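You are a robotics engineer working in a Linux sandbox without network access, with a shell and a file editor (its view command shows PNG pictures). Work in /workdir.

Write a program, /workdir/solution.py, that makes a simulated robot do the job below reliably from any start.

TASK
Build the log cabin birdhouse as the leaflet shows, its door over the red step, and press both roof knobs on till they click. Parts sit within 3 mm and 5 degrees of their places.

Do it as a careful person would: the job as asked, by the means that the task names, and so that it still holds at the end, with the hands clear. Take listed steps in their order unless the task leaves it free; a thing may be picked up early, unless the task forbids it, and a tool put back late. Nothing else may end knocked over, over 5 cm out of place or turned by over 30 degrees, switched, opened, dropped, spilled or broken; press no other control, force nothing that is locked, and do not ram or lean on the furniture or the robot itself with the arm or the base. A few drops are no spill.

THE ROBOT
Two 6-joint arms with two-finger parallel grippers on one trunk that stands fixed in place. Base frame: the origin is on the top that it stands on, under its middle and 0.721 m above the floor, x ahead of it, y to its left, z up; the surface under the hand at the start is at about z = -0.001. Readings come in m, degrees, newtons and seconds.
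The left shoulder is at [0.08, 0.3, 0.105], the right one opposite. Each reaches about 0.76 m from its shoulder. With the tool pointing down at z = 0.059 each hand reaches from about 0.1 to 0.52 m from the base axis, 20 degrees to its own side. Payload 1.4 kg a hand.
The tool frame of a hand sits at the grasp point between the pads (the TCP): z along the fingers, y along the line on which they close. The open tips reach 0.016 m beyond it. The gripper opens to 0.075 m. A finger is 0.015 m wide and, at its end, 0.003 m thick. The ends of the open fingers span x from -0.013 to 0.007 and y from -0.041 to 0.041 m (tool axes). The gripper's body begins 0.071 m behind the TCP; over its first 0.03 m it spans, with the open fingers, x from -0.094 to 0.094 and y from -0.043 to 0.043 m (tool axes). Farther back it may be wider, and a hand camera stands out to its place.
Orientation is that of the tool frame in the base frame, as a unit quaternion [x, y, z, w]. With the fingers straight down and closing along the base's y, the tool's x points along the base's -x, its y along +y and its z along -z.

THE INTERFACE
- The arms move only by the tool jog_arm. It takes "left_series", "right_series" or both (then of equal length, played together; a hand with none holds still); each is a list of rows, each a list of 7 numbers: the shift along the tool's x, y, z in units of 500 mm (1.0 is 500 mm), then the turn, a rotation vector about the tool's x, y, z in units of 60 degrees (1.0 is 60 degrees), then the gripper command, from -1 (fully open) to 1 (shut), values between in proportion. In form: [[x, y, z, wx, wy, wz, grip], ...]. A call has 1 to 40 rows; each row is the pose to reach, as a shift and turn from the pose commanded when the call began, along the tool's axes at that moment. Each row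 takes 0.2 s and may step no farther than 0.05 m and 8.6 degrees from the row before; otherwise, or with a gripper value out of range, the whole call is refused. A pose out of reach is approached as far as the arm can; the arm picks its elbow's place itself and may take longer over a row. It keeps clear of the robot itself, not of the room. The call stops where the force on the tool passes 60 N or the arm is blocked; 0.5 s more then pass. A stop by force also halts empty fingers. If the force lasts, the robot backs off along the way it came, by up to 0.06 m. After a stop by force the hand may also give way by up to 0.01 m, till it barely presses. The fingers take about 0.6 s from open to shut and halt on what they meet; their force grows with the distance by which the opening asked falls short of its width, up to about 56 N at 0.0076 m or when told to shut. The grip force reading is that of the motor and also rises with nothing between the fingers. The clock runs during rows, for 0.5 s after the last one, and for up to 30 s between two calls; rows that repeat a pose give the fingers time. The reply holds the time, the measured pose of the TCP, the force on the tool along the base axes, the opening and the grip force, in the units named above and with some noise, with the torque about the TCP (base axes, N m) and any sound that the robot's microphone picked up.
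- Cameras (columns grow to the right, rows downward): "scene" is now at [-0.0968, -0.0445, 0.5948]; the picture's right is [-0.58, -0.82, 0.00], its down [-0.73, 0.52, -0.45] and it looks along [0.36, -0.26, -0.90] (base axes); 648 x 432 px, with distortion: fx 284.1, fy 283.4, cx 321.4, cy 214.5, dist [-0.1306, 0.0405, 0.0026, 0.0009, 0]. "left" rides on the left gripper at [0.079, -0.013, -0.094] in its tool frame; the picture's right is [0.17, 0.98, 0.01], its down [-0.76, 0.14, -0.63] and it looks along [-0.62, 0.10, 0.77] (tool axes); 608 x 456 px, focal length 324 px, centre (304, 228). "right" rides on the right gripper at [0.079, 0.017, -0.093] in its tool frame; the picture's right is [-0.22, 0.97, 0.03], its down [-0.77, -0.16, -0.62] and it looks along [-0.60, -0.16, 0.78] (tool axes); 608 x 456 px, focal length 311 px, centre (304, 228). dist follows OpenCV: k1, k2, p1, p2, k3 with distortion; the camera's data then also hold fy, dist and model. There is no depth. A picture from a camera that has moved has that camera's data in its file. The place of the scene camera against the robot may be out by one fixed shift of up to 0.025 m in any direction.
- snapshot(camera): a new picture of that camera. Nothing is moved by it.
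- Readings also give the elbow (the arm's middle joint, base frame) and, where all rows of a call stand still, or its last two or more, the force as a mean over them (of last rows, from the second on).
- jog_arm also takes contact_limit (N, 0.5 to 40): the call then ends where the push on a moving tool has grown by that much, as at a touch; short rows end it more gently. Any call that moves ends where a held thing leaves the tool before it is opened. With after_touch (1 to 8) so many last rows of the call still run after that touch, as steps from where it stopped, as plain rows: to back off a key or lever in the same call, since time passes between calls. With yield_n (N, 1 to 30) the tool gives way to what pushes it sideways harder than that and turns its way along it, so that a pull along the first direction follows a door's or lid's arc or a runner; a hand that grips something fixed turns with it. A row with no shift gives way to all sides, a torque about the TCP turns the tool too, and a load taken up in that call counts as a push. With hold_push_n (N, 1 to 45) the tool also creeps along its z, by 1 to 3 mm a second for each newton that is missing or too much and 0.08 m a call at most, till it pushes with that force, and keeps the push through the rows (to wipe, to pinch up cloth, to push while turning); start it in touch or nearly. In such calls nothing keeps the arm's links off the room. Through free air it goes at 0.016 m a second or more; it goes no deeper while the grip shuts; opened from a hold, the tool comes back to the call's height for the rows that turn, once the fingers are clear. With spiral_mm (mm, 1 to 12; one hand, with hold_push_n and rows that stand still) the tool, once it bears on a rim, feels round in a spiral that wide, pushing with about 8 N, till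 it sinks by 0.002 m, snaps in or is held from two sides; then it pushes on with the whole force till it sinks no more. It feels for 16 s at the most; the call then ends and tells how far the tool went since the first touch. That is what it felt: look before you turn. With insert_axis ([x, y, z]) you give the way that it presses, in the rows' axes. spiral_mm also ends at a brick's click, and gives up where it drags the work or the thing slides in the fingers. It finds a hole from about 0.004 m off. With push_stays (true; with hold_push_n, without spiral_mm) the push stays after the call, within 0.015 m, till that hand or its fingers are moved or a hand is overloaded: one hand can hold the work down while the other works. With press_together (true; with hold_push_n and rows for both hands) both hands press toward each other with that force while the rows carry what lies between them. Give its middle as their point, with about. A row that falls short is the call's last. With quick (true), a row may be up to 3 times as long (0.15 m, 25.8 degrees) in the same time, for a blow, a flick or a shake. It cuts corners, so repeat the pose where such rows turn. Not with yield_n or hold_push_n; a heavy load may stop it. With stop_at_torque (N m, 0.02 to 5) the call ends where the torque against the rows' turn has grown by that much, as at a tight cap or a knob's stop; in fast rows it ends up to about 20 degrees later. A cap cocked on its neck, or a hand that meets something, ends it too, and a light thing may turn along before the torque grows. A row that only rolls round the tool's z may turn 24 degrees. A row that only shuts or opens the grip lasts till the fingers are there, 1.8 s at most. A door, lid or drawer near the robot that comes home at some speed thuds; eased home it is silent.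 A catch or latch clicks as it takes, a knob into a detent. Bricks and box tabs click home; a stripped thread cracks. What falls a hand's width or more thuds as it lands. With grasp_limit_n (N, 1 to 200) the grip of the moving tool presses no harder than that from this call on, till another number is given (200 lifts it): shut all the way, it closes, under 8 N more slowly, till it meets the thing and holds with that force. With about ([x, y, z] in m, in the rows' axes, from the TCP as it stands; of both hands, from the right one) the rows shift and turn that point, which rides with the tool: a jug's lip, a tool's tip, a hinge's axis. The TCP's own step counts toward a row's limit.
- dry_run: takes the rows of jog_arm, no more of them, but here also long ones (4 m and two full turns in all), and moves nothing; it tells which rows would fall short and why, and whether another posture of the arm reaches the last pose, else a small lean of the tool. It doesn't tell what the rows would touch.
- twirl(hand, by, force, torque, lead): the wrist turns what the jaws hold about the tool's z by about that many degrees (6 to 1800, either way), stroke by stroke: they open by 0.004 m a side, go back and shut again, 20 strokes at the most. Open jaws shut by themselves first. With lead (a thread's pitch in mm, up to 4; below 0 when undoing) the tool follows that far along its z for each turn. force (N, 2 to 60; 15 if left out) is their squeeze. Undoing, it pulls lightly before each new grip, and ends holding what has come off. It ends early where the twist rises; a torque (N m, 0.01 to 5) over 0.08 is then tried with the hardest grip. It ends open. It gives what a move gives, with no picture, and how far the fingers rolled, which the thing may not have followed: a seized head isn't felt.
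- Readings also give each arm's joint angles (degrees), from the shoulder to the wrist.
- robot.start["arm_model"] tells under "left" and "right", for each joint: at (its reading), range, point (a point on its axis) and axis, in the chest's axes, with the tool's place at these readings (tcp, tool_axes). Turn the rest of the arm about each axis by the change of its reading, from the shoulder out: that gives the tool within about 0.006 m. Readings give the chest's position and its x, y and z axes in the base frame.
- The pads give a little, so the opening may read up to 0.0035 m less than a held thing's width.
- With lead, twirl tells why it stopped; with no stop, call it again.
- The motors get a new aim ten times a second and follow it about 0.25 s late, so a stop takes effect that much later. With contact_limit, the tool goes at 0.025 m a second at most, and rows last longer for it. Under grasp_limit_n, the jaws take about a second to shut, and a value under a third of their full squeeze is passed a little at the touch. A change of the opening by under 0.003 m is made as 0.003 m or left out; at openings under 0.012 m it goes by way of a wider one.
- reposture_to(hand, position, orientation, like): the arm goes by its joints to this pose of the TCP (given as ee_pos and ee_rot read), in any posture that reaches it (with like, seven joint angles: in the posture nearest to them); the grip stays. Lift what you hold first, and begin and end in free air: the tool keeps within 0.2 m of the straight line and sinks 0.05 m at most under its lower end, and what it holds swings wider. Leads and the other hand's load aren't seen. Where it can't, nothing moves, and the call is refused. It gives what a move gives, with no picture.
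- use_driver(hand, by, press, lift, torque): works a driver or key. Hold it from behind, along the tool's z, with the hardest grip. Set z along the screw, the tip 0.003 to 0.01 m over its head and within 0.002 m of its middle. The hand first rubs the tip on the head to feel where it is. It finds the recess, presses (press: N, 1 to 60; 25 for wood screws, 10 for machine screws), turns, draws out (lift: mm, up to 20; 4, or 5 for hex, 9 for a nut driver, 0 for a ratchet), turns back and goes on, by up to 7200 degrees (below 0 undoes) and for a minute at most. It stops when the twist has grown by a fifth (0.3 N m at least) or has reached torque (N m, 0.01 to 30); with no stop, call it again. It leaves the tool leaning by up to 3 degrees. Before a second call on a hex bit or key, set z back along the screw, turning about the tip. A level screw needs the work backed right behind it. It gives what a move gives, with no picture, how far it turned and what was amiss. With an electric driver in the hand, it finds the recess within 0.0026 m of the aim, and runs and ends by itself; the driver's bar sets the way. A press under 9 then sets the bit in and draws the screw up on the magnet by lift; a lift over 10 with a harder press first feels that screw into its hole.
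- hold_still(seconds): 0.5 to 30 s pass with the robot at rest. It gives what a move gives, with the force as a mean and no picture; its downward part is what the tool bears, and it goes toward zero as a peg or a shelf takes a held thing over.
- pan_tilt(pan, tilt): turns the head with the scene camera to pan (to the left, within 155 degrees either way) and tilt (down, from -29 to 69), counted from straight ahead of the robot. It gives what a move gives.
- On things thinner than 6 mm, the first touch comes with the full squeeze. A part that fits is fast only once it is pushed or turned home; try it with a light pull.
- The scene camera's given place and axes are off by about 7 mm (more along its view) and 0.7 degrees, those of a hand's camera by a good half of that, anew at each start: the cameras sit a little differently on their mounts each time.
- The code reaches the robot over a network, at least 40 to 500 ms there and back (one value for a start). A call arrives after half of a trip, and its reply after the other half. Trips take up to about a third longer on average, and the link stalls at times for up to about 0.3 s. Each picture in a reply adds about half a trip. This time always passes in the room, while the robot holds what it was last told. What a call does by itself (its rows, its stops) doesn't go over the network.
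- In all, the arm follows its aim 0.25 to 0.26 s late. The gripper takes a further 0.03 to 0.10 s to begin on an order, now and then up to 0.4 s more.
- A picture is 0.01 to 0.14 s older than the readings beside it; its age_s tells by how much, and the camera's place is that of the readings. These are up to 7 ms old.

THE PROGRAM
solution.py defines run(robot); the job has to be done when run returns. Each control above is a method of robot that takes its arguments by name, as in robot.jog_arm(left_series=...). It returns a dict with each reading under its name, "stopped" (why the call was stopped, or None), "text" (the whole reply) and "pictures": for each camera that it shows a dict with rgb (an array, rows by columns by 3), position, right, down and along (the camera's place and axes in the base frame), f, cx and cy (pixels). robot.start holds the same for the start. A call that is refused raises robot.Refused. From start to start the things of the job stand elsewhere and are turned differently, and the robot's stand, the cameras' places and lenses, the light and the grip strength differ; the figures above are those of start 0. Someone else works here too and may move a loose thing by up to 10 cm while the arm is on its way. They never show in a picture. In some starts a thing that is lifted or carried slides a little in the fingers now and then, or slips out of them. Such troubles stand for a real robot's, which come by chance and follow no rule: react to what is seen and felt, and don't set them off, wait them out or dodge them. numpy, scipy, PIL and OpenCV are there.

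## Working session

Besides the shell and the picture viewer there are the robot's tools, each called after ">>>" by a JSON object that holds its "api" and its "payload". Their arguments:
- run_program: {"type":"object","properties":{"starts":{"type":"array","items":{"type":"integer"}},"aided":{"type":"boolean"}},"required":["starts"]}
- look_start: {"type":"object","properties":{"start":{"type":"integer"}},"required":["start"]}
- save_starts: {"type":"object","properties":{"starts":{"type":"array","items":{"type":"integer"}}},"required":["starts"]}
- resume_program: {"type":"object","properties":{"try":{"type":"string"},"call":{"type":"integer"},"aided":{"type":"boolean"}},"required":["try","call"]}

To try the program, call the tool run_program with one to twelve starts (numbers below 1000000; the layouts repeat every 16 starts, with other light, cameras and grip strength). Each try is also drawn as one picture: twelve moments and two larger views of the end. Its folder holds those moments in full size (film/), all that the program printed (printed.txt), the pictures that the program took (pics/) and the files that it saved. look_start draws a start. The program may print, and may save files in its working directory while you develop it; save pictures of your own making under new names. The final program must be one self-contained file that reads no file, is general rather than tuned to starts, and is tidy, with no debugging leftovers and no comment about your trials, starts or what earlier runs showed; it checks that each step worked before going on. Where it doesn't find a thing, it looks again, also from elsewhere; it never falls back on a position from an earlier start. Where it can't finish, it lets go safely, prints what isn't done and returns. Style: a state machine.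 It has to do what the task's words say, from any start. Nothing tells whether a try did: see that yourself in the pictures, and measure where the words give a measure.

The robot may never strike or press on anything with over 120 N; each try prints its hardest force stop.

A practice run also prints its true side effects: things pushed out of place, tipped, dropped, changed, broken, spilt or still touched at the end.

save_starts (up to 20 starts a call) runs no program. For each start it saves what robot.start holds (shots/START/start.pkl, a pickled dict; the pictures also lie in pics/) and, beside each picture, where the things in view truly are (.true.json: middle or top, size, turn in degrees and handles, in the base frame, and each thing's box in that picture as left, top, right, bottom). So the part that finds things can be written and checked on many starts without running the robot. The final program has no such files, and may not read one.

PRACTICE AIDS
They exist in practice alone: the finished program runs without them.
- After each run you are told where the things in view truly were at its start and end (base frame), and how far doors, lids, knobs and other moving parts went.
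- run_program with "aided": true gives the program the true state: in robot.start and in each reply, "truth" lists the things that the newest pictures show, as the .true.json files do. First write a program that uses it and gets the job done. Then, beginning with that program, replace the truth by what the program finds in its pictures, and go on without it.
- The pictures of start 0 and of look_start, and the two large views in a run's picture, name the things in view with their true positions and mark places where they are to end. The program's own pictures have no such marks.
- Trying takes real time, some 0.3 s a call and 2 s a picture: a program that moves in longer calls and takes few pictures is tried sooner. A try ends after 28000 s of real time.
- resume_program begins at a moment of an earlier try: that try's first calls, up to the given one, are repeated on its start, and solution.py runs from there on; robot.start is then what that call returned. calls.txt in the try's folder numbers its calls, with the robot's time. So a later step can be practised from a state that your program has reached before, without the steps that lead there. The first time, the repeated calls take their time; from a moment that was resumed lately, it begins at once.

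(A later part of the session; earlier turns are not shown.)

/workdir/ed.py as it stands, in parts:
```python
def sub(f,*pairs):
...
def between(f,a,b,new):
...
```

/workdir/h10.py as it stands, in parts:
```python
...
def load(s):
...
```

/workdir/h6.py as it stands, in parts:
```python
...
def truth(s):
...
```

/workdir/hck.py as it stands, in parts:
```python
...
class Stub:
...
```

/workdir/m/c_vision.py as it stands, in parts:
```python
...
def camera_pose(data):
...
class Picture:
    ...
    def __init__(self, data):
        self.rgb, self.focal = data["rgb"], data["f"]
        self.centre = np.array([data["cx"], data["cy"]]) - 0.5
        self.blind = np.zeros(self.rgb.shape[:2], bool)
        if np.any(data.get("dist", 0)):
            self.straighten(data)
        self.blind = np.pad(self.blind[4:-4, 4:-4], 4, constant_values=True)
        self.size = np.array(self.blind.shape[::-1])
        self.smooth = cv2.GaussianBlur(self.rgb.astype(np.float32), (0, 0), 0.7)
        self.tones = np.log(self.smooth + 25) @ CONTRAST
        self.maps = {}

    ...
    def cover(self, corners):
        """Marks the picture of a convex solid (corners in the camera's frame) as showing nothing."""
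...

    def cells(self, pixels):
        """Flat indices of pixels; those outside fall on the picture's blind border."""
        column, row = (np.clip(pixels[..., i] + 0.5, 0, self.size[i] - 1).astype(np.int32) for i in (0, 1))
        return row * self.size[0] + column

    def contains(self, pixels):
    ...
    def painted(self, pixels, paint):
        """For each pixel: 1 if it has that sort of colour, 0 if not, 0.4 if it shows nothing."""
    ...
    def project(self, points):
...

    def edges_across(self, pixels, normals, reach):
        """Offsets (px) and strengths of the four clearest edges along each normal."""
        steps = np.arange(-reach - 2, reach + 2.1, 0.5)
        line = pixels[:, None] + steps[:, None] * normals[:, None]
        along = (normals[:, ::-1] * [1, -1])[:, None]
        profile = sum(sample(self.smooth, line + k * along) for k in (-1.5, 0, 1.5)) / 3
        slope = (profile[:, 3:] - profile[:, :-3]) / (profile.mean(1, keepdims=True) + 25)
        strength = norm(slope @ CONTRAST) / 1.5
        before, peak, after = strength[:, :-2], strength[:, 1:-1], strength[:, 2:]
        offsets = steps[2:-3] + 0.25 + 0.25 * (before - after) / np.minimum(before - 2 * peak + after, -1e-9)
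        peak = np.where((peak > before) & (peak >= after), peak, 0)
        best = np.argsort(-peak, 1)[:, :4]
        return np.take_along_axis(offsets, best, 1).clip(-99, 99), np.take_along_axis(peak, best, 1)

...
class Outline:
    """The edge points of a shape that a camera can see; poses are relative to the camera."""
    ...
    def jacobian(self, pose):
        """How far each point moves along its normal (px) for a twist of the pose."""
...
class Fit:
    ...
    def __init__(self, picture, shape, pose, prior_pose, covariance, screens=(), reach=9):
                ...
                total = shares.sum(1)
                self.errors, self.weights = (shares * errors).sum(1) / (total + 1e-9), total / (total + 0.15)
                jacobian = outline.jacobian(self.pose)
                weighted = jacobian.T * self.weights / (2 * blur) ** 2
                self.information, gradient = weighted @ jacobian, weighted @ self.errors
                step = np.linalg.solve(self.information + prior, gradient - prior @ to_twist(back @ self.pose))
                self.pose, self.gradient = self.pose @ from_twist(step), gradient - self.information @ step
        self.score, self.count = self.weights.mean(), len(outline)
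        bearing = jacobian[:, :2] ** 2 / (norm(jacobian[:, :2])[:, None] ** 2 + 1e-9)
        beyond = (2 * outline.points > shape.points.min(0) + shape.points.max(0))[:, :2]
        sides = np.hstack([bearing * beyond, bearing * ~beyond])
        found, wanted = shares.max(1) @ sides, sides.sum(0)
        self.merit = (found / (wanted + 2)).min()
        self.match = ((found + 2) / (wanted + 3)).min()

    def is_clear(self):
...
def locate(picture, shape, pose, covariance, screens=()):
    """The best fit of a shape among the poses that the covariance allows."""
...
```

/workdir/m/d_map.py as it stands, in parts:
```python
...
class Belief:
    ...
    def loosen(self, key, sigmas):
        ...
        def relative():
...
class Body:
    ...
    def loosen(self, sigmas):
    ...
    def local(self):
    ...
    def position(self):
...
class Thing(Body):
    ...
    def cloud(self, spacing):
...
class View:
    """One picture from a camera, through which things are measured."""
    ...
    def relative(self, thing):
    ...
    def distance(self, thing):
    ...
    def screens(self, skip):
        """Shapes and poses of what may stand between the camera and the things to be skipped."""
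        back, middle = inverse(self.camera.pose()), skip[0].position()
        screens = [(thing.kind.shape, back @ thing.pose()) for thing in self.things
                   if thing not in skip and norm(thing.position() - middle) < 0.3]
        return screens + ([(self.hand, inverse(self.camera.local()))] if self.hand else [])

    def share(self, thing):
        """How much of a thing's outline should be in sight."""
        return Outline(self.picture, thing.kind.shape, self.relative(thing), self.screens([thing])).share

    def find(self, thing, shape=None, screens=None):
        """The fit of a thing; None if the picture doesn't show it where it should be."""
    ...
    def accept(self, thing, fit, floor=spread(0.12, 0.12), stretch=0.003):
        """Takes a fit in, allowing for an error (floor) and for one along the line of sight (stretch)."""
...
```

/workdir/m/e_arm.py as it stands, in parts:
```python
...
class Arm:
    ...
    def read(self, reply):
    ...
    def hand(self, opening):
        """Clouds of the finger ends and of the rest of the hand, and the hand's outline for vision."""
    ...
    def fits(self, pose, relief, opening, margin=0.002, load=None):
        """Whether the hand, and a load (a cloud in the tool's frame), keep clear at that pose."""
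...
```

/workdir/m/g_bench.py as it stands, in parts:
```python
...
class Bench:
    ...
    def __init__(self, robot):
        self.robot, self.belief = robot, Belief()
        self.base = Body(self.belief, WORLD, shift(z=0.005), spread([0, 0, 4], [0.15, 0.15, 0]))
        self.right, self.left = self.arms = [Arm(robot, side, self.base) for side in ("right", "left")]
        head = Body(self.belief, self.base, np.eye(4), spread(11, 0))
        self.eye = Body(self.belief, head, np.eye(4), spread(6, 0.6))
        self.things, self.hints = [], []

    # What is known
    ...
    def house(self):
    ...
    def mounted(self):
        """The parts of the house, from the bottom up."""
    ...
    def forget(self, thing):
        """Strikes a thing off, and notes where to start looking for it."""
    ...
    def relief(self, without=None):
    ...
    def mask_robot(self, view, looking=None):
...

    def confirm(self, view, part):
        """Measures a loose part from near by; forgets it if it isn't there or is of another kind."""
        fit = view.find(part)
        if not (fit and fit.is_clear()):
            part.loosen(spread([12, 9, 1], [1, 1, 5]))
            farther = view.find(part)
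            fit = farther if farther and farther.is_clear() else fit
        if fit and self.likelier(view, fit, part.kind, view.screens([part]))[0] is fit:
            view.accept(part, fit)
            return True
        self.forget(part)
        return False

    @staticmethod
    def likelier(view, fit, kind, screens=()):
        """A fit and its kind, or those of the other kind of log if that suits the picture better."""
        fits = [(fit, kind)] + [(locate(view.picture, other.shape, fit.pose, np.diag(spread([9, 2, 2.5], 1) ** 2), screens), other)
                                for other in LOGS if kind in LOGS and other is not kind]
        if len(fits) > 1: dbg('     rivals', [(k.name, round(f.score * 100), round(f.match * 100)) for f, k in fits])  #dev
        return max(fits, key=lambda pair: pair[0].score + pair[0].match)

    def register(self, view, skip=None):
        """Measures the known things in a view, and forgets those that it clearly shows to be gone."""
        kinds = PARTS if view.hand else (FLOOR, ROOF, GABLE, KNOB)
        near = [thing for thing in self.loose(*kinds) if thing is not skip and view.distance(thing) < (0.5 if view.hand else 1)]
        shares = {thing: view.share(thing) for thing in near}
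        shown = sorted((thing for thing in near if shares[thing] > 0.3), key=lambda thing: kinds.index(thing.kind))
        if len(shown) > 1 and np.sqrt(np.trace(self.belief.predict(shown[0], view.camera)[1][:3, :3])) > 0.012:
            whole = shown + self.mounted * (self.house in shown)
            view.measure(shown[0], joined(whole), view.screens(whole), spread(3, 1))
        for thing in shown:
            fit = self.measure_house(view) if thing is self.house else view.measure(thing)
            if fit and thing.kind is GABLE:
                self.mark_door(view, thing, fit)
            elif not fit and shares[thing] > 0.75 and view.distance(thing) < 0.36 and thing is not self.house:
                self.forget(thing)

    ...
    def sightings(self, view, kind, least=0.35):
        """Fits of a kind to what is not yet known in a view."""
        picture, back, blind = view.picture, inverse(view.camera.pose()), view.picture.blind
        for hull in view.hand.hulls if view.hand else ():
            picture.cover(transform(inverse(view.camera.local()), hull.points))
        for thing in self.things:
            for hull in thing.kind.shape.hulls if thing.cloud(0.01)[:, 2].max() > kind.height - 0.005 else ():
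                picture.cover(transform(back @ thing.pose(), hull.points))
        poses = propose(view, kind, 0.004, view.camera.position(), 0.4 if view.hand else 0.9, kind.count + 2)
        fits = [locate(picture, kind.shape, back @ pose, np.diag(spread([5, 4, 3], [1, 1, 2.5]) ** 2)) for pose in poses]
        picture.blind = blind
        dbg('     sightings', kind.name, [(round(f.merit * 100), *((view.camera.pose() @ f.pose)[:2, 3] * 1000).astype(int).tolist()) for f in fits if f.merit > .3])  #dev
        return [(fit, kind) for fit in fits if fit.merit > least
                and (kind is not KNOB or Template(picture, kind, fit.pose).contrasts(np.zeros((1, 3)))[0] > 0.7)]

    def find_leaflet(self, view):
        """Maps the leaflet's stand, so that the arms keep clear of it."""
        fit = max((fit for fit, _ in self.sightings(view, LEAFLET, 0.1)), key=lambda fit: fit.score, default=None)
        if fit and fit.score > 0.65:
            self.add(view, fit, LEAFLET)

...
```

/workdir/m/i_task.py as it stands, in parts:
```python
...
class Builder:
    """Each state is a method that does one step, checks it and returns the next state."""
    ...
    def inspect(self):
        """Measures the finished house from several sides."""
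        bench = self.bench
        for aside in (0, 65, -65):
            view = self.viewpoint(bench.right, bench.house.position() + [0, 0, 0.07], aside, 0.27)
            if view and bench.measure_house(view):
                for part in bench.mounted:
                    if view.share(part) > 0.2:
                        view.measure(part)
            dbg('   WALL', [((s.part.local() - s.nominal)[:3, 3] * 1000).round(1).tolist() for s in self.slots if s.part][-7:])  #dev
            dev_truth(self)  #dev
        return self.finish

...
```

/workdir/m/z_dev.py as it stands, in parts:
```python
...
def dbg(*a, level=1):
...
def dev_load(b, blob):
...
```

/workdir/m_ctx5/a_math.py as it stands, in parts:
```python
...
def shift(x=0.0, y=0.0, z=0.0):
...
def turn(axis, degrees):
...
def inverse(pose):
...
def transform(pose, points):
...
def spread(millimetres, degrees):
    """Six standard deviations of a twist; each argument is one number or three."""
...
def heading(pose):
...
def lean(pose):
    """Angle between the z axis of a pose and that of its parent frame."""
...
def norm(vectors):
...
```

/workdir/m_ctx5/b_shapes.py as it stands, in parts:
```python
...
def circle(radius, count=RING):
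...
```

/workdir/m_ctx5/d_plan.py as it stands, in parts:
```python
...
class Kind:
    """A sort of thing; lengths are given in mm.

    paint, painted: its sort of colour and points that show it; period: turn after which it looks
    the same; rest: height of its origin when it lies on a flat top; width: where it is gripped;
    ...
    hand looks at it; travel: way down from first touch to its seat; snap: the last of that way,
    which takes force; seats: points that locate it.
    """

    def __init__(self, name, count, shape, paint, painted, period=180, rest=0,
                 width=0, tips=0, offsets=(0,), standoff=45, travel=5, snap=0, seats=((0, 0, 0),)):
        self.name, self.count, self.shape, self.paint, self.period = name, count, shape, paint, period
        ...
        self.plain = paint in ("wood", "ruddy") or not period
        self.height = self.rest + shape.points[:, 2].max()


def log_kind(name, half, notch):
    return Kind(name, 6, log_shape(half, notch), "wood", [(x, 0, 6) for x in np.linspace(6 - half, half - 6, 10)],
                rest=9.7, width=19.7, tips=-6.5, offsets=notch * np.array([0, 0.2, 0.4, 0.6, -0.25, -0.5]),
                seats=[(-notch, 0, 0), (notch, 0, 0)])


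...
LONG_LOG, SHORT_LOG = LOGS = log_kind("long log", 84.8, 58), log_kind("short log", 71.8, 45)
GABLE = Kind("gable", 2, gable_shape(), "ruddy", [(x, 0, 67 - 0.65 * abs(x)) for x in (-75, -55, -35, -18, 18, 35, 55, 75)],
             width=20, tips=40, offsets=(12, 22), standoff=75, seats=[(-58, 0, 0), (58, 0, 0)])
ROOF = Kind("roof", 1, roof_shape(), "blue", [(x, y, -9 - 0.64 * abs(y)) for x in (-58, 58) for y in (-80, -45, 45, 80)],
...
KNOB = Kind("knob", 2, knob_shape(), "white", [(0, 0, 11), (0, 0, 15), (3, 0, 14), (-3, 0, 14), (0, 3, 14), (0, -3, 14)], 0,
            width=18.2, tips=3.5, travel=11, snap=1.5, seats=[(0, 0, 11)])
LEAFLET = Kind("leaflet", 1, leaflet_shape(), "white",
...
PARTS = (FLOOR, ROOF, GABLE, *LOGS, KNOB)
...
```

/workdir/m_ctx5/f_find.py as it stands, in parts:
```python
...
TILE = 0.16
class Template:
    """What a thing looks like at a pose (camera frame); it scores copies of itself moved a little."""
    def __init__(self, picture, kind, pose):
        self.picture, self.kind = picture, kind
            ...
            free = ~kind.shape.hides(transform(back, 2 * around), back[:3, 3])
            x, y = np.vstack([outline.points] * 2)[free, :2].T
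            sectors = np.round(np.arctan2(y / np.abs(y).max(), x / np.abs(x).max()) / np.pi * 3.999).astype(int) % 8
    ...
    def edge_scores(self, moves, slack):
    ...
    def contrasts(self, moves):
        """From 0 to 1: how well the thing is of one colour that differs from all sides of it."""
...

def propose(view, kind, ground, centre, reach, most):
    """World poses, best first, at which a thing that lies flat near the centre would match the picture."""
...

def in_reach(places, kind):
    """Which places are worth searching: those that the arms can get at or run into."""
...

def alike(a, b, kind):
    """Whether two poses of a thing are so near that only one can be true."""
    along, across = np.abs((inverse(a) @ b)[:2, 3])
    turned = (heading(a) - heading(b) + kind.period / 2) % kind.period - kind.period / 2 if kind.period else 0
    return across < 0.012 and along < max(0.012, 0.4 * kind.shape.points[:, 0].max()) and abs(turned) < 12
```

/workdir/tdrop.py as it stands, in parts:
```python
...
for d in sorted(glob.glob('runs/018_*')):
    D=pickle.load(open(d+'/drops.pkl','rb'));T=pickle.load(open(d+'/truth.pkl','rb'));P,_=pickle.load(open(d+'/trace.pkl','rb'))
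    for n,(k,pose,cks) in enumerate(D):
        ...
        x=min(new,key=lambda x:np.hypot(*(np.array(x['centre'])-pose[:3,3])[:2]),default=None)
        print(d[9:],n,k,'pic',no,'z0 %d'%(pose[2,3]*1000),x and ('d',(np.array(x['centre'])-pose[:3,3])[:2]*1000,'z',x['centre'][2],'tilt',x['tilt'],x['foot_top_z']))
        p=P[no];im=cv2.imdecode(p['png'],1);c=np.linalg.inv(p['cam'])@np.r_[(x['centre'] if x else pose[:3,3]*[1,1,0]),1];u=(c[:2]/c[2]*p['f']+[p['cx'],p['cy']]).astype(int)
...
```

View /workdir/v/drop_log.png

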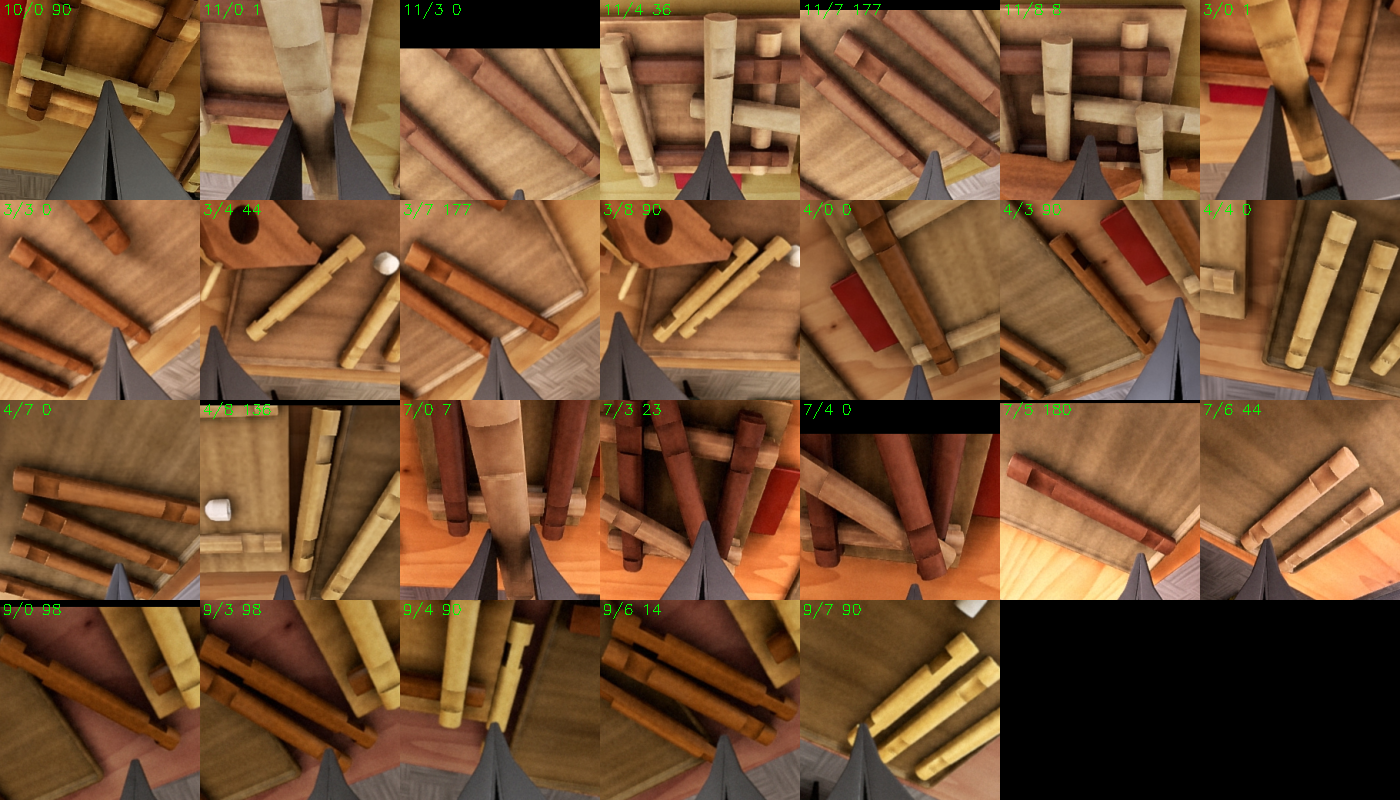

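View /workdir/v/drop_other.png

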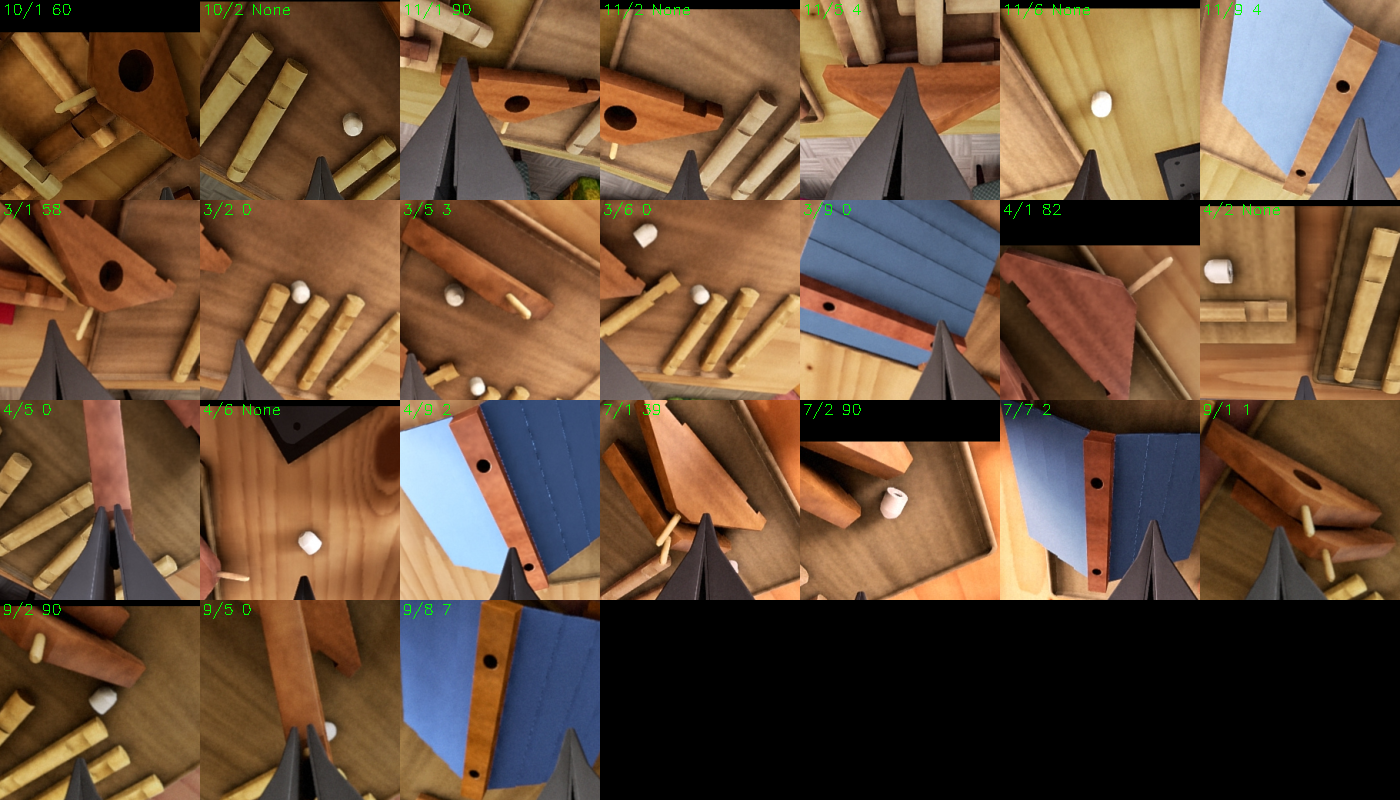

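```bash
cd /workdir && cat dv.py | head -20 && python - <<'E'
from ed import *
# level axes
sub('m/c_vision.py',"""        self.centre = np.array([data["cx"], data["cy"]]) - 0.5
""","""        self.centre, self.up = np.array([data["cx"], data["cy"]]) - 0.5, camera_pose(data)[2, :3]
""",
"""    def edges_across(self""","""    def level_axes(self, pose):
        \"\"\"Those two axes of a pose in the camera's frame that lie most nearly level.\"\"\"
        return np.delete([X, Y, Z], np.abs(self.up @ pose[:3, :3]).argmax())

    def edges_across(self""",
"""        bearing = jacobian[:, :2] ** 2 / (norm(jacobian[:, :2])[:, None] ** 2 + 1e-9)
        beyond = (2 * outline.points > shape.points.min(0) + shape.points.max(0))[:, :2]
""","""        axes = picture.level_axes(self.pose)
        bearing = jacobian[:, axes] ** 2 / (norm(jacobian[:, axes])[:, None] ** 2 + 1e-9)
        beyond = (2 * outline.points > shape.points.min(0) + shape.points.max(0))[:, axes]
""",
"""    def cells(self, pixels):""","""    def cover_edges(self, pixels):
        \"\"\"Marks a narrow band along edges as showing nothing.\"\"\"
        marks = np.zeros(self.blind.shape, np.uint8)
        marks.put(self.cells(pixels), 1)
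        self.blind = self.blind | (cv2.dilate(marks, np.ones((5, 5))) > 0)

    def cells(self, pixels):""")
sub('m/f_find.py',"x, y = np.vstack([outline.points] * 2)[free, :2].T","x, y = np.vstack([outline.points - kind.middle] * 2)[free][:, picture.level_axes(pose)].T")
between('m/f_find.py',"def propose(","def in_reach",'''def propose(view, kind, attitude, reach, most):
    """World poses, best first, at which a thing that lies in that attitude would match the picture."""
    picture, back, centre = view.picture, inverse(view.camera.pose()), view.camera.position()
    radius = norm(transform(attitude, kind.shape.points)[:, :2]).max()
    step = np.clip(radius / 17, 0.002, 0.008)
    steps = np.arange(-TILE / 2, TILE / 2, step)
    offsets = np.array([(x, y, 0) for x in steps for y in steps], np.float32)
    moves = offsets @ back[:3, :3].T.astype(np.float32)
    period = 360 if lean(attitude) else kind.period
    yaws = np.arange(0, period, np.degrees(0.9 * step / radius)) if period else [0]
    tiles = np.arange(-np.ceil(reach / TILE), np.ceil(reach / TILE) + 1) * TILE
    found = []
    for x, y in itertools.product(centre[0] + tiles, centre[1] + tiles):
        middle = np.array([x, y, attitude[2, 3]])
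        places = middle + offsets
        shown = np.flatnonzero(picture.contains(picture.project(transform(back, places))) & in_reach(places, kind)
                               & (norm(places[:, :2] - centre[:2]) < reach))
        slack = max(1, round(0.55 * step * picture.focal / norm(middle - centre)))
        for yaw in yaws if len(shown) else ():
            pose = back @ shift(x, y) @ turn(Z, yaw) @ attitude
            spots = transform(pose, kind.painted).astype(np.float32)
            paint = picture.painted(picture.project(spots + moves[shown, None]), kind.paint).mean(1)
            likely, paint = shown[paint > 0.6], paint[paint > 0.6]
            if len(likely) == 0:
                continue
            origin = moves[likely[norm(moves[likely] - moves[likely].mean(0)).argmin()]]
            template = Template(picture, kind, shift(*origin) @ pose)
            scores = template.edge_scores(moves[likely] - origin, slack) + 0.2 * (paint - 1)
            best = np.argsort(-scores)[:120]
            likely, scores = likely[best], scores[best]
            if kind.plain:
                scores = (scores + template.contrasts(moves[likely] - origin)) / 2
            found += [(scores[i], *places[likely[i], :2], yaw) for i in np.argsort(-scores)[:12] if scores[i] > 0.4]
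    proposals = []
    for _, x, y, yaw in sorted(found, reverse=True)[:1500]:
        pose = shift(x, y) @ turn(Z, yaw)
        if len(proposals) < most and not any(alike(pose, other, kind, period) for other in proposals):
            proposals.append(pose)
    return [pose @ attitude for pose in proposals]


''')
sub('m/f_find.py',"def alike(a, b, kind):","def alike(a, b, kind, period):",
"(heading(a) - heading(b) + kind.period / 2) % kind.period - kind.period / 2 if kind.period else 0","(heading(a) - heading(b) + period / 2) % period - period / 2 if period else 0")
sub('m/d_plan.py',"""        self.height = self.rest + shape.points[:, 2].max()
""","""        self.height = self.rest + shape.points[:, 2].max()
        self.middle, self.rolls = (shape.points.min(0) + shape.points.max(0)) / 2, rolls

    def attitude(self, roll):
        \"\"\"The pose in which it lies on a flat top at the origin, rolled by so much about its x axis.\"\"\"
        lowest = transform(turn(X, roll), self.shape.points)[:, 2].min()
        return shift(0, -transform(turn(X, roll), self.middle)[1], -lowest) @ turn(X, roll) if roll else shift(z=self.rest)
""","snap=0, seats=((0, 0, 0),)):","snap=0, seats=((0, 0, 0),), rolls=(0,)):",
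"which takes force; seats: points that locate it.","which takes force; seats: points that locate it; rolls: how it may lie after a fall.",
"seats=[(-notch, 0, 0), (notch, 0, 0)])","seats=[(-notch, 0, 0), (notch, 0, 0)], rolls=(0, 45, 90))",
"seats=[(-58, 0, 0), (58, 0, 0)])","seats=[(-58, 0, 0), (58, 0, 0)], rolls=(0, 30, 60, 90))",
"seats=[(0, 0, 11)])","seats=[(0, 0, 11)], rolls=(0, 90))")
sub('m/g_bench.py',"propose(view, kind, 0.004, view.camera.position(), 0.4","propose(view, kind, shift(z=0.004 + kind.rest), 0.4")
E
cat > hfall.py <<'E'
exec(open('hck.py').read())
import sys,glob
def cases(pat='018_*'):
    for d in sorted(glob.glob('runs/'+pat)):
        D=pickle.load(open(d+'/drops.pkl','rb'));T=pickle.load(open(d+'/truth.pkl','rb'));P,_=pickle.load(open(d+'/trace.pkl','rb'))
        fl=[x for c,p,t in T for x in (t['things'] if isinstance(t,dict) else t) if 'floor' in x['name']][0]
        TF=shift(fl['centre'][0],fl['centre'][1],fl['foot_top_z'][0])@turn(Z,fl['yaw'])@shift(y=.016)
        for n,(k,pose,cks) in enumerate(D):
            kind=[x for x in PARTS if x.name==k][0]
            for no,blob in cks:
                B=Builder.__new__(Builder);B.robot=Stub();dev_load(B,blob);b=B.bench;arm=b.right
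                if arm.opening>.004: continue
                data=dict(P[no],rgb=cv2.imdecode(P[no]['png'],1)[:,:,::-1].copy())
                mk=lambda data=data,b=b,arm=arm: b.mask_robot(View(data,arm.camera,b.things,arm.hand(arm.opening)[2]),arm)
                M=b.house.pose()@inverse(TF)
                th=[(transform(M,np.array(x['centre'])),x['tilt'],x['yaw']) for c,p,t in T if p in [c[0] for c in cks] for x in (t['things'] if isinstance(t,dict) else t) if k in x['name'] and ('knob' in x['name'])==(k=='knob')]
                c0=np.array([0,0,.048 if kind is GABLE else kind.height/2-kind.rest])
                th=[t for t in th if all(norm(transform(x.pose(),c0)-t[0])>.012 for x in b.things if x.kind is kind)]
                yield f'{d[14:]}/{n}/{no}',B,mk,kind,pose,th,c0
def tile(view,fits,name,pose,size=280):
    im=view.picture.rgb[:,:,::-1].copy()
    for f,col in zip(fits,[(0,255,0),(255,0,255),(255,255,0)]):
        for u in view.picture.project(transform(f.pose,f.outline.points)): cv2.circle(im,tuple(int(x) for x in u.round()),1,col,-1)
    t=cv2.resize(im,(size,size*3//4),interpolation=cv2.INTER_AREA);cv2.putText(t,name,(2,14),0,.5,(255,255,255),1);return t
def sheet(v,f,n=5):
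    v=v+[v[0]*0]*(-len(v)%n);cv2.imwrite(f,np.vstack([np.hstack(v[i:i+n]) for i in range(0,len(v),n)]))
E
cat > t40.py <<'E'
exec(open('hfall.py').read())
def fallen(b,view,kind):
    picture, back, blind = view.picture, inverse(view.camera.pose()), view.picture.blind
    for hull in view.hand.hulls: picture.cover(transform(inverse(view.camera.local()), hull.points))
    for thing in b.things:
        if view.distance(thing)<.5: picture.cover_edges(Outline(picture,thing.kind.shape,view.relative(thing),view.screens([thing])).pixels)
    top=max(p.cloud(.01)[:,2].max() for p in [b.house]+b.mounted)
    poses=[p for ground in np.arange(.008,min(top,.09)+.01,.028) for roll in kind.rolls for p in propose(view,kind,shift(z=ground)@kind.attitude(roll),.32,2)]
    picture.blind=blind;fits=[];t0=time.time()
    screens=[(view.hand, inverse(view.camera.local()))]
    for p in poses:
        rel=back@p;ray=np.r_[inverse(rel)[:3,3]/norm(rel[:3,3])*.011,0,0,0]
        fits.append(locate(picture,kind.shape,rel,np.diag(spread(3,[12,4,4])**2)+np.outer(ray,ray),screens))
    return sorted(fits,key=lambda f:-f.score-f.merit),time.time()-t0
tiles=[]
for name,B,mk,kind,pose,th,c0 in cases():
    if sys.argv[1] not in kind.name: continue
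    view=mk();t0=time.time();fits,tf=fallen(B.bench,view,kind);dt=time.time()-t0;rel=B.bench.relief();out=[];keep=[]
    for f in fits:
        P=view.camera.pose()@f.pose;c=transform(P,c0)
        if any(norm(c-k[0])<.012 for k in keep): continue
        gap=rel.gap(transform(P,kind.shape.cloud(.005)),0)
        known=any(norm(transform(x.pose(),c0)-c)<.012 for x in B.bench.things if x.kind is kind)
        keep.append((c,f));t=min(th,key=lambda t:norm(t[0]-c),default=None);ok=t and norm(t[0]-c)<.014
        out.append(('K' if known else 'OK%d/%d'%(lean(P),t[1]) if ok else 'x')+' %.2f %.2f g%d'%(f.score,f.merit,gap*1000))
    print(name,kind.name[:5],len({tuple(t[0].round(2)) for t in th}),'%.0f+%.0fs'%(dt-tf,tf),' | '.join(out[:3]),flush=True);tiles.append(tile(view,[k[1] for k in keep[:1]],name,pose))
sheet(tiles,f'v/f_{sys.argv[1]}.png')
E
export OMP_NUM_THREADS=1 OPENBLAS_NUM_THREADS=1; (timeout 560 python t40.py long > v/o1.txt 2>&1 &) ; timeout 560 python t40.py gable; sleep 1; cat v/o1.txt
```

```text
# dev helpers
import pickle,glob,time,json,os,sys
from mont import *
for f in sorted(glob.glob('/workdir/m/[a-y]_*.py')): exec(compile(open(f).read(),f,'exec'))
np.set_printoptions(precision=2,suppress=True,linewidth=170)
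U=np.r_[[1000]*3,[57.2958]*3]
def draw(pic,items,scale=2,screens=(),gamma=1):
    im=cv2.resize(np.ascontiguousarray(pic.rgb[:,:,::-1]),None,fx=scale,fy=scale,interpolation=cv2.INTER_CUBIC)
    if gamma!=1: im=(255*(im/255.)**gamma).astype(np.uint8)
    for k,(sh,T) in enumerate(items):
        o=Outline(pic,sh,T,[it for j,it in enumerate(items) if j!=k]+list(screens))
        for p in (o.pixels+.5)*scale-.5: cv2.circle(im,(int(p[0]*16),int(p[1]*16)),12,[(0,255,0),(255,255,0),(255,0,255)][k%3],-1,cv2.LINE_AA,4)
    return im
def crop(im,pic,sh,T,scale=2,m=15):
    p=(pic.project(transform(T,sh.points))*scale);lo=np.maximum(p.min(0)-m,0).astype(int);hi=(p.max(0)+m).astype(int)
    return im[lo[1]:hi[1],lo[0]:hi[0]]
def rpose(r,h='right'): return frame(Rotation.from_quat(r[h+'_ee_rot']).as_matrix(),r[h+'_ee_pos'])
def shape_fit(mk,G,free,views,iters=4,reach=4,damp=0.3,gain=1.3):
    """views: dicts pic,T,cov,screens"""
    for it in range(iters):
10/1/28 gable 1 11+1s OK60/60 0.81 0.67 g-105 | x 0.67 0.38 g-106 | x 0.64 0.36 g-78
10/1/29 gable 1 12+1s K 0.86 0.49 g-97 | x 0.63 0.39 g-75 | x 0.63 0.36 g-66
11/1/41 gable 1 7+1s OK90/90 0.84 0.67 g-98 | x 0.66 0.43 g-92 | x 0.68 0.35 g-89
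11/1/42 gable 1 5+1s K 0.82 0.65 g-99 | x 0.65 0.32 g-105 | x 0.64 0.32 g-92
11/5/54 gable 2 7+1s OK90/90 0.84 0.76 g-98 | OK4/4 0.82 0.70 g-59 | x 0.67 0.32 g-83
11/5/55 gable 2 6+1s x 0.70 0.39 g-96 | x 0.64 0.33 g-80 | x 0.65 0.28 g-81
3/1/40 gable 1 11+1s x 0.68 0.41 g-67 | x 0.69 0.26 g-116 | x 0.69 0.24 g-103
3/1/41 gable 1 11+1s K 0.82 0.60 g-99 | x 0.66 0.40 g-107 | x 0.67 0.37 g-93
3/5/52 gable 2 12+1s OK63/59 0.76 0.51 g-87 | OK2/3 0.73 0.53 g-96 | x 0.74 0.36 g-101
3/5/53 gable 2 11+1s OK2/3 0.82 0.65 g-97 | OK58/59 0.77 0.40 g-98 | x 0.64 0.29 g-102
4/1/24 gable 1 8+1s OK80/82 0.83 0.72 g-99 | x 0.58 0.31 g-60 | x 0.68 0.20 g-112
4/1/25 gable 1 7+1s OK77/82 0.82 0.60 g-109 | K 0.75 0.35 g-100 | x 0.54 0.31 g-99
7/1/52 gable 1 18+2s OK39/39 0.83 0.69 g-99 | x 0.69 0.43 g-73 | x 0.63 0.40 g-112
7/1/53 gable 1 19+2s x 0.62 0.34 g-107 | x 0.69 0.25 g-70 | x 0.68 0.26 g-136
9/1/41 gable 1 9+1s x 0.72 0.24 g-85 | x 0.60 0.36 g-95 | x 0.64 0.32 g-87
9/1/42 gable 1 9+1s x 0.68 0.34 g-111 | x 0.60 0.30 g-74 | x 0.67 0.23 g-103
11/3/47 long  2 10+1s OK0/0 0.83 0.71 g-98 | K 0.79 0.62 g-98 | OK70/0 0.76 0.50 g-100
11/3/48 long  2 9+1s x 0.68 0.23 g-69 | x 0.68 0.18 g-117 | x 0.65 0.20 g-69
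11/7/60 long  3 9+1s OK2/177 0.82 0.75 g-97 | OK0/0 0.84 0.66 g-98 | x 0.72 0.42 g-103
11/7/61 long  3 9+1s x 0.60 0.29 g-70 | x 0.64 0.24 g-92 | x 0.63 0.20 g-69
3/3/46 long  2 12+1s OK1/0 0.81 0.70 g-98 | x 0.70 0.34 g-79 | x 0.67 0.35 g-66
3/3/47 long  2 11+1s OK7/0 0.81 0.64 g-99 | x 0.70 0.34 g-103 | OK95/0 0.67 0.34 g-92
3/7/58 long  3 13+1s OK60/177 0.79 0.58 g-96 | OK50/0 0.71 0.37 g-98 | x 0.64 0.27 g-111
3/7/59 long  3 12+1s OK1/0 0.82 0.00 g-99 | OK4/0 0.76 0.00 g-101 | x 0.54 0.20 g-72
4/0/21 long  1 11+1s OK1/0 0.82 0.69 g-3 | x 0.74 0.38 g2 | x 0.62 0.33 g30
4/0/22 long  1 10+1s OK0/0 0.85 0.81 g-4 | x 0.60 0.34 g8 | x 0.60 0.32 g-1
4/3/30 long  2 11+1s OK95/90 0.82 0.64 g-105 | OK7/0 0.83 0.63 g-88 | x 0.67 0.37 g-114
4/3/31 long  2 10+1s OK0/0 0.85 0.73 g-89 | OK90/90 0.81 0.64 g-105 | x 0.70 0.33 g-61
4/7/42 long  3 10+1s OK4/0 0.80 0.67 g-98 | x 0.64 0.36 g-85 | x 0.63 0.13 g-72
4/7/43 long  3 8+1s OK1/0 0.82 0.76 g-99 | x 0.72 0.42 g-93 | x 0.62 0.36 g-97
7/3/58 long  1 18+1s x 0.62 0.28 g-70 | x 0.64 0.25 g-83 | x 0.59 0.26 g-97
```

```bash
cd /workdir && python - <<'E'
from ed import *
between('m/g_bench.py',"    def confirm(","    def register(",'''    def confirm(self, view, part):
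        """Measures a loose part from near by; forgets it if it isn't there or lies otherwise."""
        fit = view.find(part)
        if not (fit and fit.is_clear()):
            part.loosen(spread([12, 9, 1], [1, 1, 5]))
            farther = view.find(part)
            fit = farther if farther and farther.is_clear() else fit
        if fit and self.likelier(view, fit, part.kind, view.screens([part]))[0] is fit:
            view.accept(part, fit)
            return True
        self.forget(part)
        return False

    def likelier(self, view, fit, kind, screens=()):
        """A fit and its kind, or those of the other kind of log or of a rolled one, if they suit the picture better."""
        if kind not in LOGS:
            return fit, kind
        guesses = [(LOGS[kind is LONG_LOG], 0, spread([9, 2, 2.5], 1))]
        guesses += [(kind, roll, spread(1, [3, 1, 1])) for roll in (45, 90, -45) if self.upset]
        fits = [(fit, kind)] + [(locate(view.picture, other.shape, fit.pose @ turn(X, roll), np.diag(sigmas ** 2), screens), other)
                                for other, roll, sigmas in guesses]
        dbg('     rivals', [(k.name, round(f.score * 100), round(f.match * 100)) for f, k in fits])  #dev
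        return max(fits, key=lambda pair: pair[0].score + pair[0].match)

''')
sub('m/g_bench.py',"        self.things, self.hints = [], []\n","        self.things, self.hints, self.upset = [], [], False\n",
"    def find_leaflet(self, view):",'''    def fallen_sightings(self, view, kind):
        """Like sightings, for a part that may lie in any way and on top of others."""
        picture, back, blind = view.picture, inverse(view.camera.pose()), view.picture.blind
        view.cover_hand()
        for thing in self.things:
            picture.cover_edges(view.outline(thing).pixels)
        top = max(part.cloud(0.01)[:, 2].max() for part in [self.house] + self.mounted[:12])
        poses = [back @ pose for ground, roll in itertools.product(np.arange(0.008, top + 0.01, 0.028), kind.rolls)
                 for pose in propose(view, kind, shift(z=ground) @ kind.attitude(roll), 0.32, 3)]
        picture.blind = blind
        fits = []
        for pose in poses:
            ray = np.r_[inverse(pose)[:3, 3] * 0.045, 0, 0, 0]
            fit = locate(picture, kind.shape, pose, np.diag(spread(3, [12, 4, 4]) ** 2) + np.outer(ray, ray), view.hand_screen())
            if fit.merit > 0.3:
                fit = locate(picture, kind.shape, fit.pose, np.diag(spread(2, [8, 3, 3]) ** 2) + np.outer(ray, ray) / 4, view.hand_screen())
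                fits.append(self.likelier(view, fit, kind, view.hand_screen()))
        return [(fit, kind) for fit, kind in fits if fit.merit > 0.35]

    def find_leaflet(self, view):''',
"""        for hull in view.hand.hulls if view.hand else ():
            picture.cover(transform(inverse(view.camera.local()), hull.points))
""","        view.cover_hand()\n",
"shares = {thing: view.share(thing) for thing in near}","shares = {thing: view.outline(thing).share for thing in near}")
sub('m/i_task.py',"view.share(part)","view.outline(part).share")
sub('m/d_map.py','''        return screens + ([(self.hand, inverse(self.camera.local()))] if self.hand else [])

    def share(self, thing):
        """How much of a thing's outline should be in sight."""
        return Outline(self.picture, thing.kind.shape, self.relative(thing), self.screens([thing])).share
''','''        return screens + self.hand_screen()

    def hand_screen(self):
        return [(self.hand, inverse(self.camera.local()))] if self.hand else []

    def cover_hand(self):
        for shape, pose in self.hand_screen():
            for hull in shape.hulls:
                self.picture.cover(transform(pose, hull.points))

    def outline(self, thing):
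        """What should be in sight of a thing."""
        return Outline(self.picture, thing.kind.shape, self.relative(thing), self.screens([thing]))
''')
E
cat > t40.py <<'E'
exec(open('hfall.py').read())
UNSEEN_HEIGHT=0
tiles=[]
for name,B,mk,kind,pose,th,c0 in cases():
    if not any(a in kind.name for a in sys.argv[1].split(',')) or len(sys.argv)>2 and name not in sys.argv[2:]: continue
    view=mk();B.bench.upset=True
    u=[view.picture.project(transform(inverse(view.camera.pose()),t[0])) for t in th]
    if kind is not KNOB and not any(view.picture.contains(x) for x in u): continue
    t0=time.time();fits=sorted(B.bench.fallen_sightings(view,kind),key=lambda p:-p[0].score-p[0].merit);dt=time.time()-t0;rel=B.bench.relief();out=[];keep=[]
    for f,k in fits:
        P=view.camera.pose()@f.pose;c=transform(P,c0)
        if any(norm(c-k[0])<.012 for k in keep): continue
        gap=rel.gap(transform(P,k.shape.cloud(.005)),0)
        known=any(norm(transform(x.pose(),c0)-c)<.012 for x in B.bench.things if x.kind is k)
        keep.append((c,f));t=min(th,key=lambda t:norm(t[0]-c),default=None);ok=t and norm(t[0]-c)<.014
        out.append(('K' if known else 'OK%d/%d'%(lean(P),t[1]) if ok else 'x%d'%lean(P))+'*'*(k is not kind)+' %.2f %.2f g%d'%(f.score,f.merit,gap*1000)+(' c%.2f'%Template(view.picture, kind, f.pose).contrasts(np.zeros((1, 3)))[0] if kind is KNOB else ''))
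    print(name,kind.name[:5],'%.0fs'%dt,' | '.join(out[:3]),flush=True);tiles.append(tile(view,[k[1] for k in keep[:1]],name,pose))
sheet(tiles,f'v/f_{sys.argv[1][:4]}.png')
E
export OMP_NUM_THREADS=1 OPENBLAS_NUM_THREADS=1; (timeout 570 python t40.py knob,roof > v/o1.txt 2>&1 &) ; timeout 570 python t40.py short; sleep 1; cat v/o1.txt
```

```text
10/0/25 short 23s x2 0.70 0.37 g2
10/0/26 short 17s x75 0.73 0.39 g3 | x151 0.68 0.41 g15 | x6 0.68 0.40 g-19
11/4/51 short 24s OK8/8 0.74 0.62 g0 | x13 0.65 0.43 g-35 | x40 0.60 0.40 g9
11/4/52 short 14s OK32/36 0.80 0.67 g1 | OK7/8 0.75 0.58 g2
11/8/63 short 15s OK11/8 0.70 0.46 g9 | x87* 0.70 0.42 g-8 | x11 0.69 0.40 g8
11/8/64 short 13s OK5/8 0.65 0.48 g2 | x1 0.62 0.40 g18 | x95* 0.65 0.37 g22
3/4/49 short 17s OK41/44 0.83 0.73 g5 | K 0.78 0.56 g-21
3/4/50 short 14s OK136/44 0.81 0.74 g5 | x51 0.58 0.37 g25
3/8/61 short 16s OK90/90 0.78 0.67 g5 | OK135/44 0.78 0.61 g4
3/8/62 short 14s OK89/90 0.77 0.63 g5
4/4/33 short 13s OK2/0 0.83 0.74 g4 | K 0.79 0.66 g-19 | K 0.82 0.62 g-19
4/4/34 short 13s OK0/0 0.85 0.74 g4 | K 0.82 0.64 g-19
4/8/45 short 15s OK41/136 0.84 0.72 g0 | OK1/0 0.82 0.66 g4 | x28* 0.76 0.44 g0
4/8/46 short 14s OK40/136 0.82 0.74 g0 | OK1/0 0.81 0.68 g4 | x79 0.66 0.38 g12
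7/4/61 short 23s OK1/1 0.73 0.47 g0
7/4/62 short 18s x89 0.72 0.41 g-8 | x5* 0.70 0.41 g0 | x82 0.68 0.35 g-10
7/6/70 short 17s OK117/44 0.81 0.67 g5
7/6/71 short 18s OK30/44 0.83 0.71 g5 | OK54/44 0.70 0.39 g11 | x14 0.71 0.38 g25
9/4/50 short 13s K 0.78 0.61 g-27 | x82 0.67 0.35 g1
9/4/51 short 12s K 0.77 0.65 g-19 | OK86/90 0.72 0.54 g-7 | x61 0.72 0.39 g-21
9/7/59 short 14s K 0.80 0.58 g-19 | OK90/90 0.77 0.53 g7 | x34 0.70 0.41 g18
9/7/60 short 12s 
10/2/31 knob 2s x2 0.82 0.67 g8 c0.98 | x15 0.73 0.44 g-9 c0.89
10/2/32 knob 2s x92 0.68 0.41 g-14 c0.78 | x97 0.71 0.38 g12 c0.93 | x95 0.66 0.36 g-28 c0.94
11/2/44 knob 3s x88 0.77 0.47 g40 c0.25 | x67 0.64 0.36 g51 c0.60
11/2/45 knob 3s 
11/6/57 knob 2s x5 0.69 0.58 g7 c0.99
11/6/58 knob 3s x3 0.72 0.56 g3 c0.99 | x21 0.71 0.37 g36 c0.66
11/9/66 roof 1s OK4/4 0.84 0.74 g4
11/9/67 roof 1s OK4/4 0.81 0.56 g4
3/2/43 knob 2s OK1/0 0.77 0.60 g-4 c0.99 | x87 0.67 0.37 g11 c0.90 | x12 0.64 0.35 g3 c0.85
3/2/44 knob 3s OK2/0 0.74 0.53 g-7 c0.97
3/6/55 knob 2s x87 0.74 0.50 g6 c0.94 | OK5/0 0.67 0.50 g11 c0.99 | x89 0.71 0.42 g37 c0.99
3/6/56 knob 2s x81 0.74 0.43 g35 c0.99 | x85 0.73 0.39 g4 c0.97
3/9/64 roof 1s OK0/0 0.85 0.63 g-15
3/9/65 roof 1s OK0/0 0.85 0.73 g-13
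4/2/27 knob 4s x88 0.74 0.40 g-1 c0.97 | x3 0.61 0.42 g16 c0.99
4/2/28 knob 3s x0 0.74 0.42 g42 c0.13 | x9 0.76 0.38 g37 c0.27 | x17 0.71 0.39 g-1 c0.59
4/6/39 knob 3s x96 0.74 0.51 g12 c0.99 | x19 0.63 0.42 g29 c0.94
4/6/40 knob 4s x87 0.77 0.45 g3 c0.91 | x3 0.68 0.42 g-220 c0.19
4/9/48 roof 2s OK0/2 0.83 0.62 g2
4/9/49 roof 1s OK1/2 0.84 0.70 g2
7/2/55 knob 3s OK85/90 0.77 0.58 g6 c0.89 | x9 0.72 0.47 g40 c0.73 | x16 0.67 0.45 g15 c0.79
7/2/56 knob 3s OK90/90 0.79 0.48 g4 c0.72 | K 0.79 0.46 g-13 c0.45 | x1 0.65 0.44 g28 c0.81
7/7/73 roof 2s OK1/2 0.81 0.60 g0
7/7/74 roof 1s OK1/2 0.83 0.66 g1
9/2/44 knob 3s x71 0.72 0.37 g-7 c0.55 | x9 0.63 0.43 g6 c0.87 | OK23/90 0.66 0.39 g14 c0.89
9/2/45 knob 3s x72 0.70 0.38 g25 c0.97
9/8/62 roof 2s OK6/7 0.80 0.57 g5
9/8/63 roof 2s OK6/7 0.73 0.46 g6
| x 0.57 0.26 g-30 | x 0.57 0.25 g-12
9/3/47 long  2 16+1s OK95/98 0.80 0.62 g-104 | x 0.66 0.29 g-65 | x 0.65 0.30 g-92
9/3/48 long  2 10+1s OK13/15 0.83 0.59 g-103 | x 0.67 0.18 g-76 | x 0.80 0.00 g-97
9/6/56 long  3 11+1s OK11/14 0.81 0.66 g-104 | OK96/98 0.79 0.65 g-104 | x 0.64 0.33 g-74
9/6/57 long  3 10+1s OK39/41 0.77 0.48 g-96 | x 0.79 0.37 g-99 | x 0.65 0.36 g-69
```

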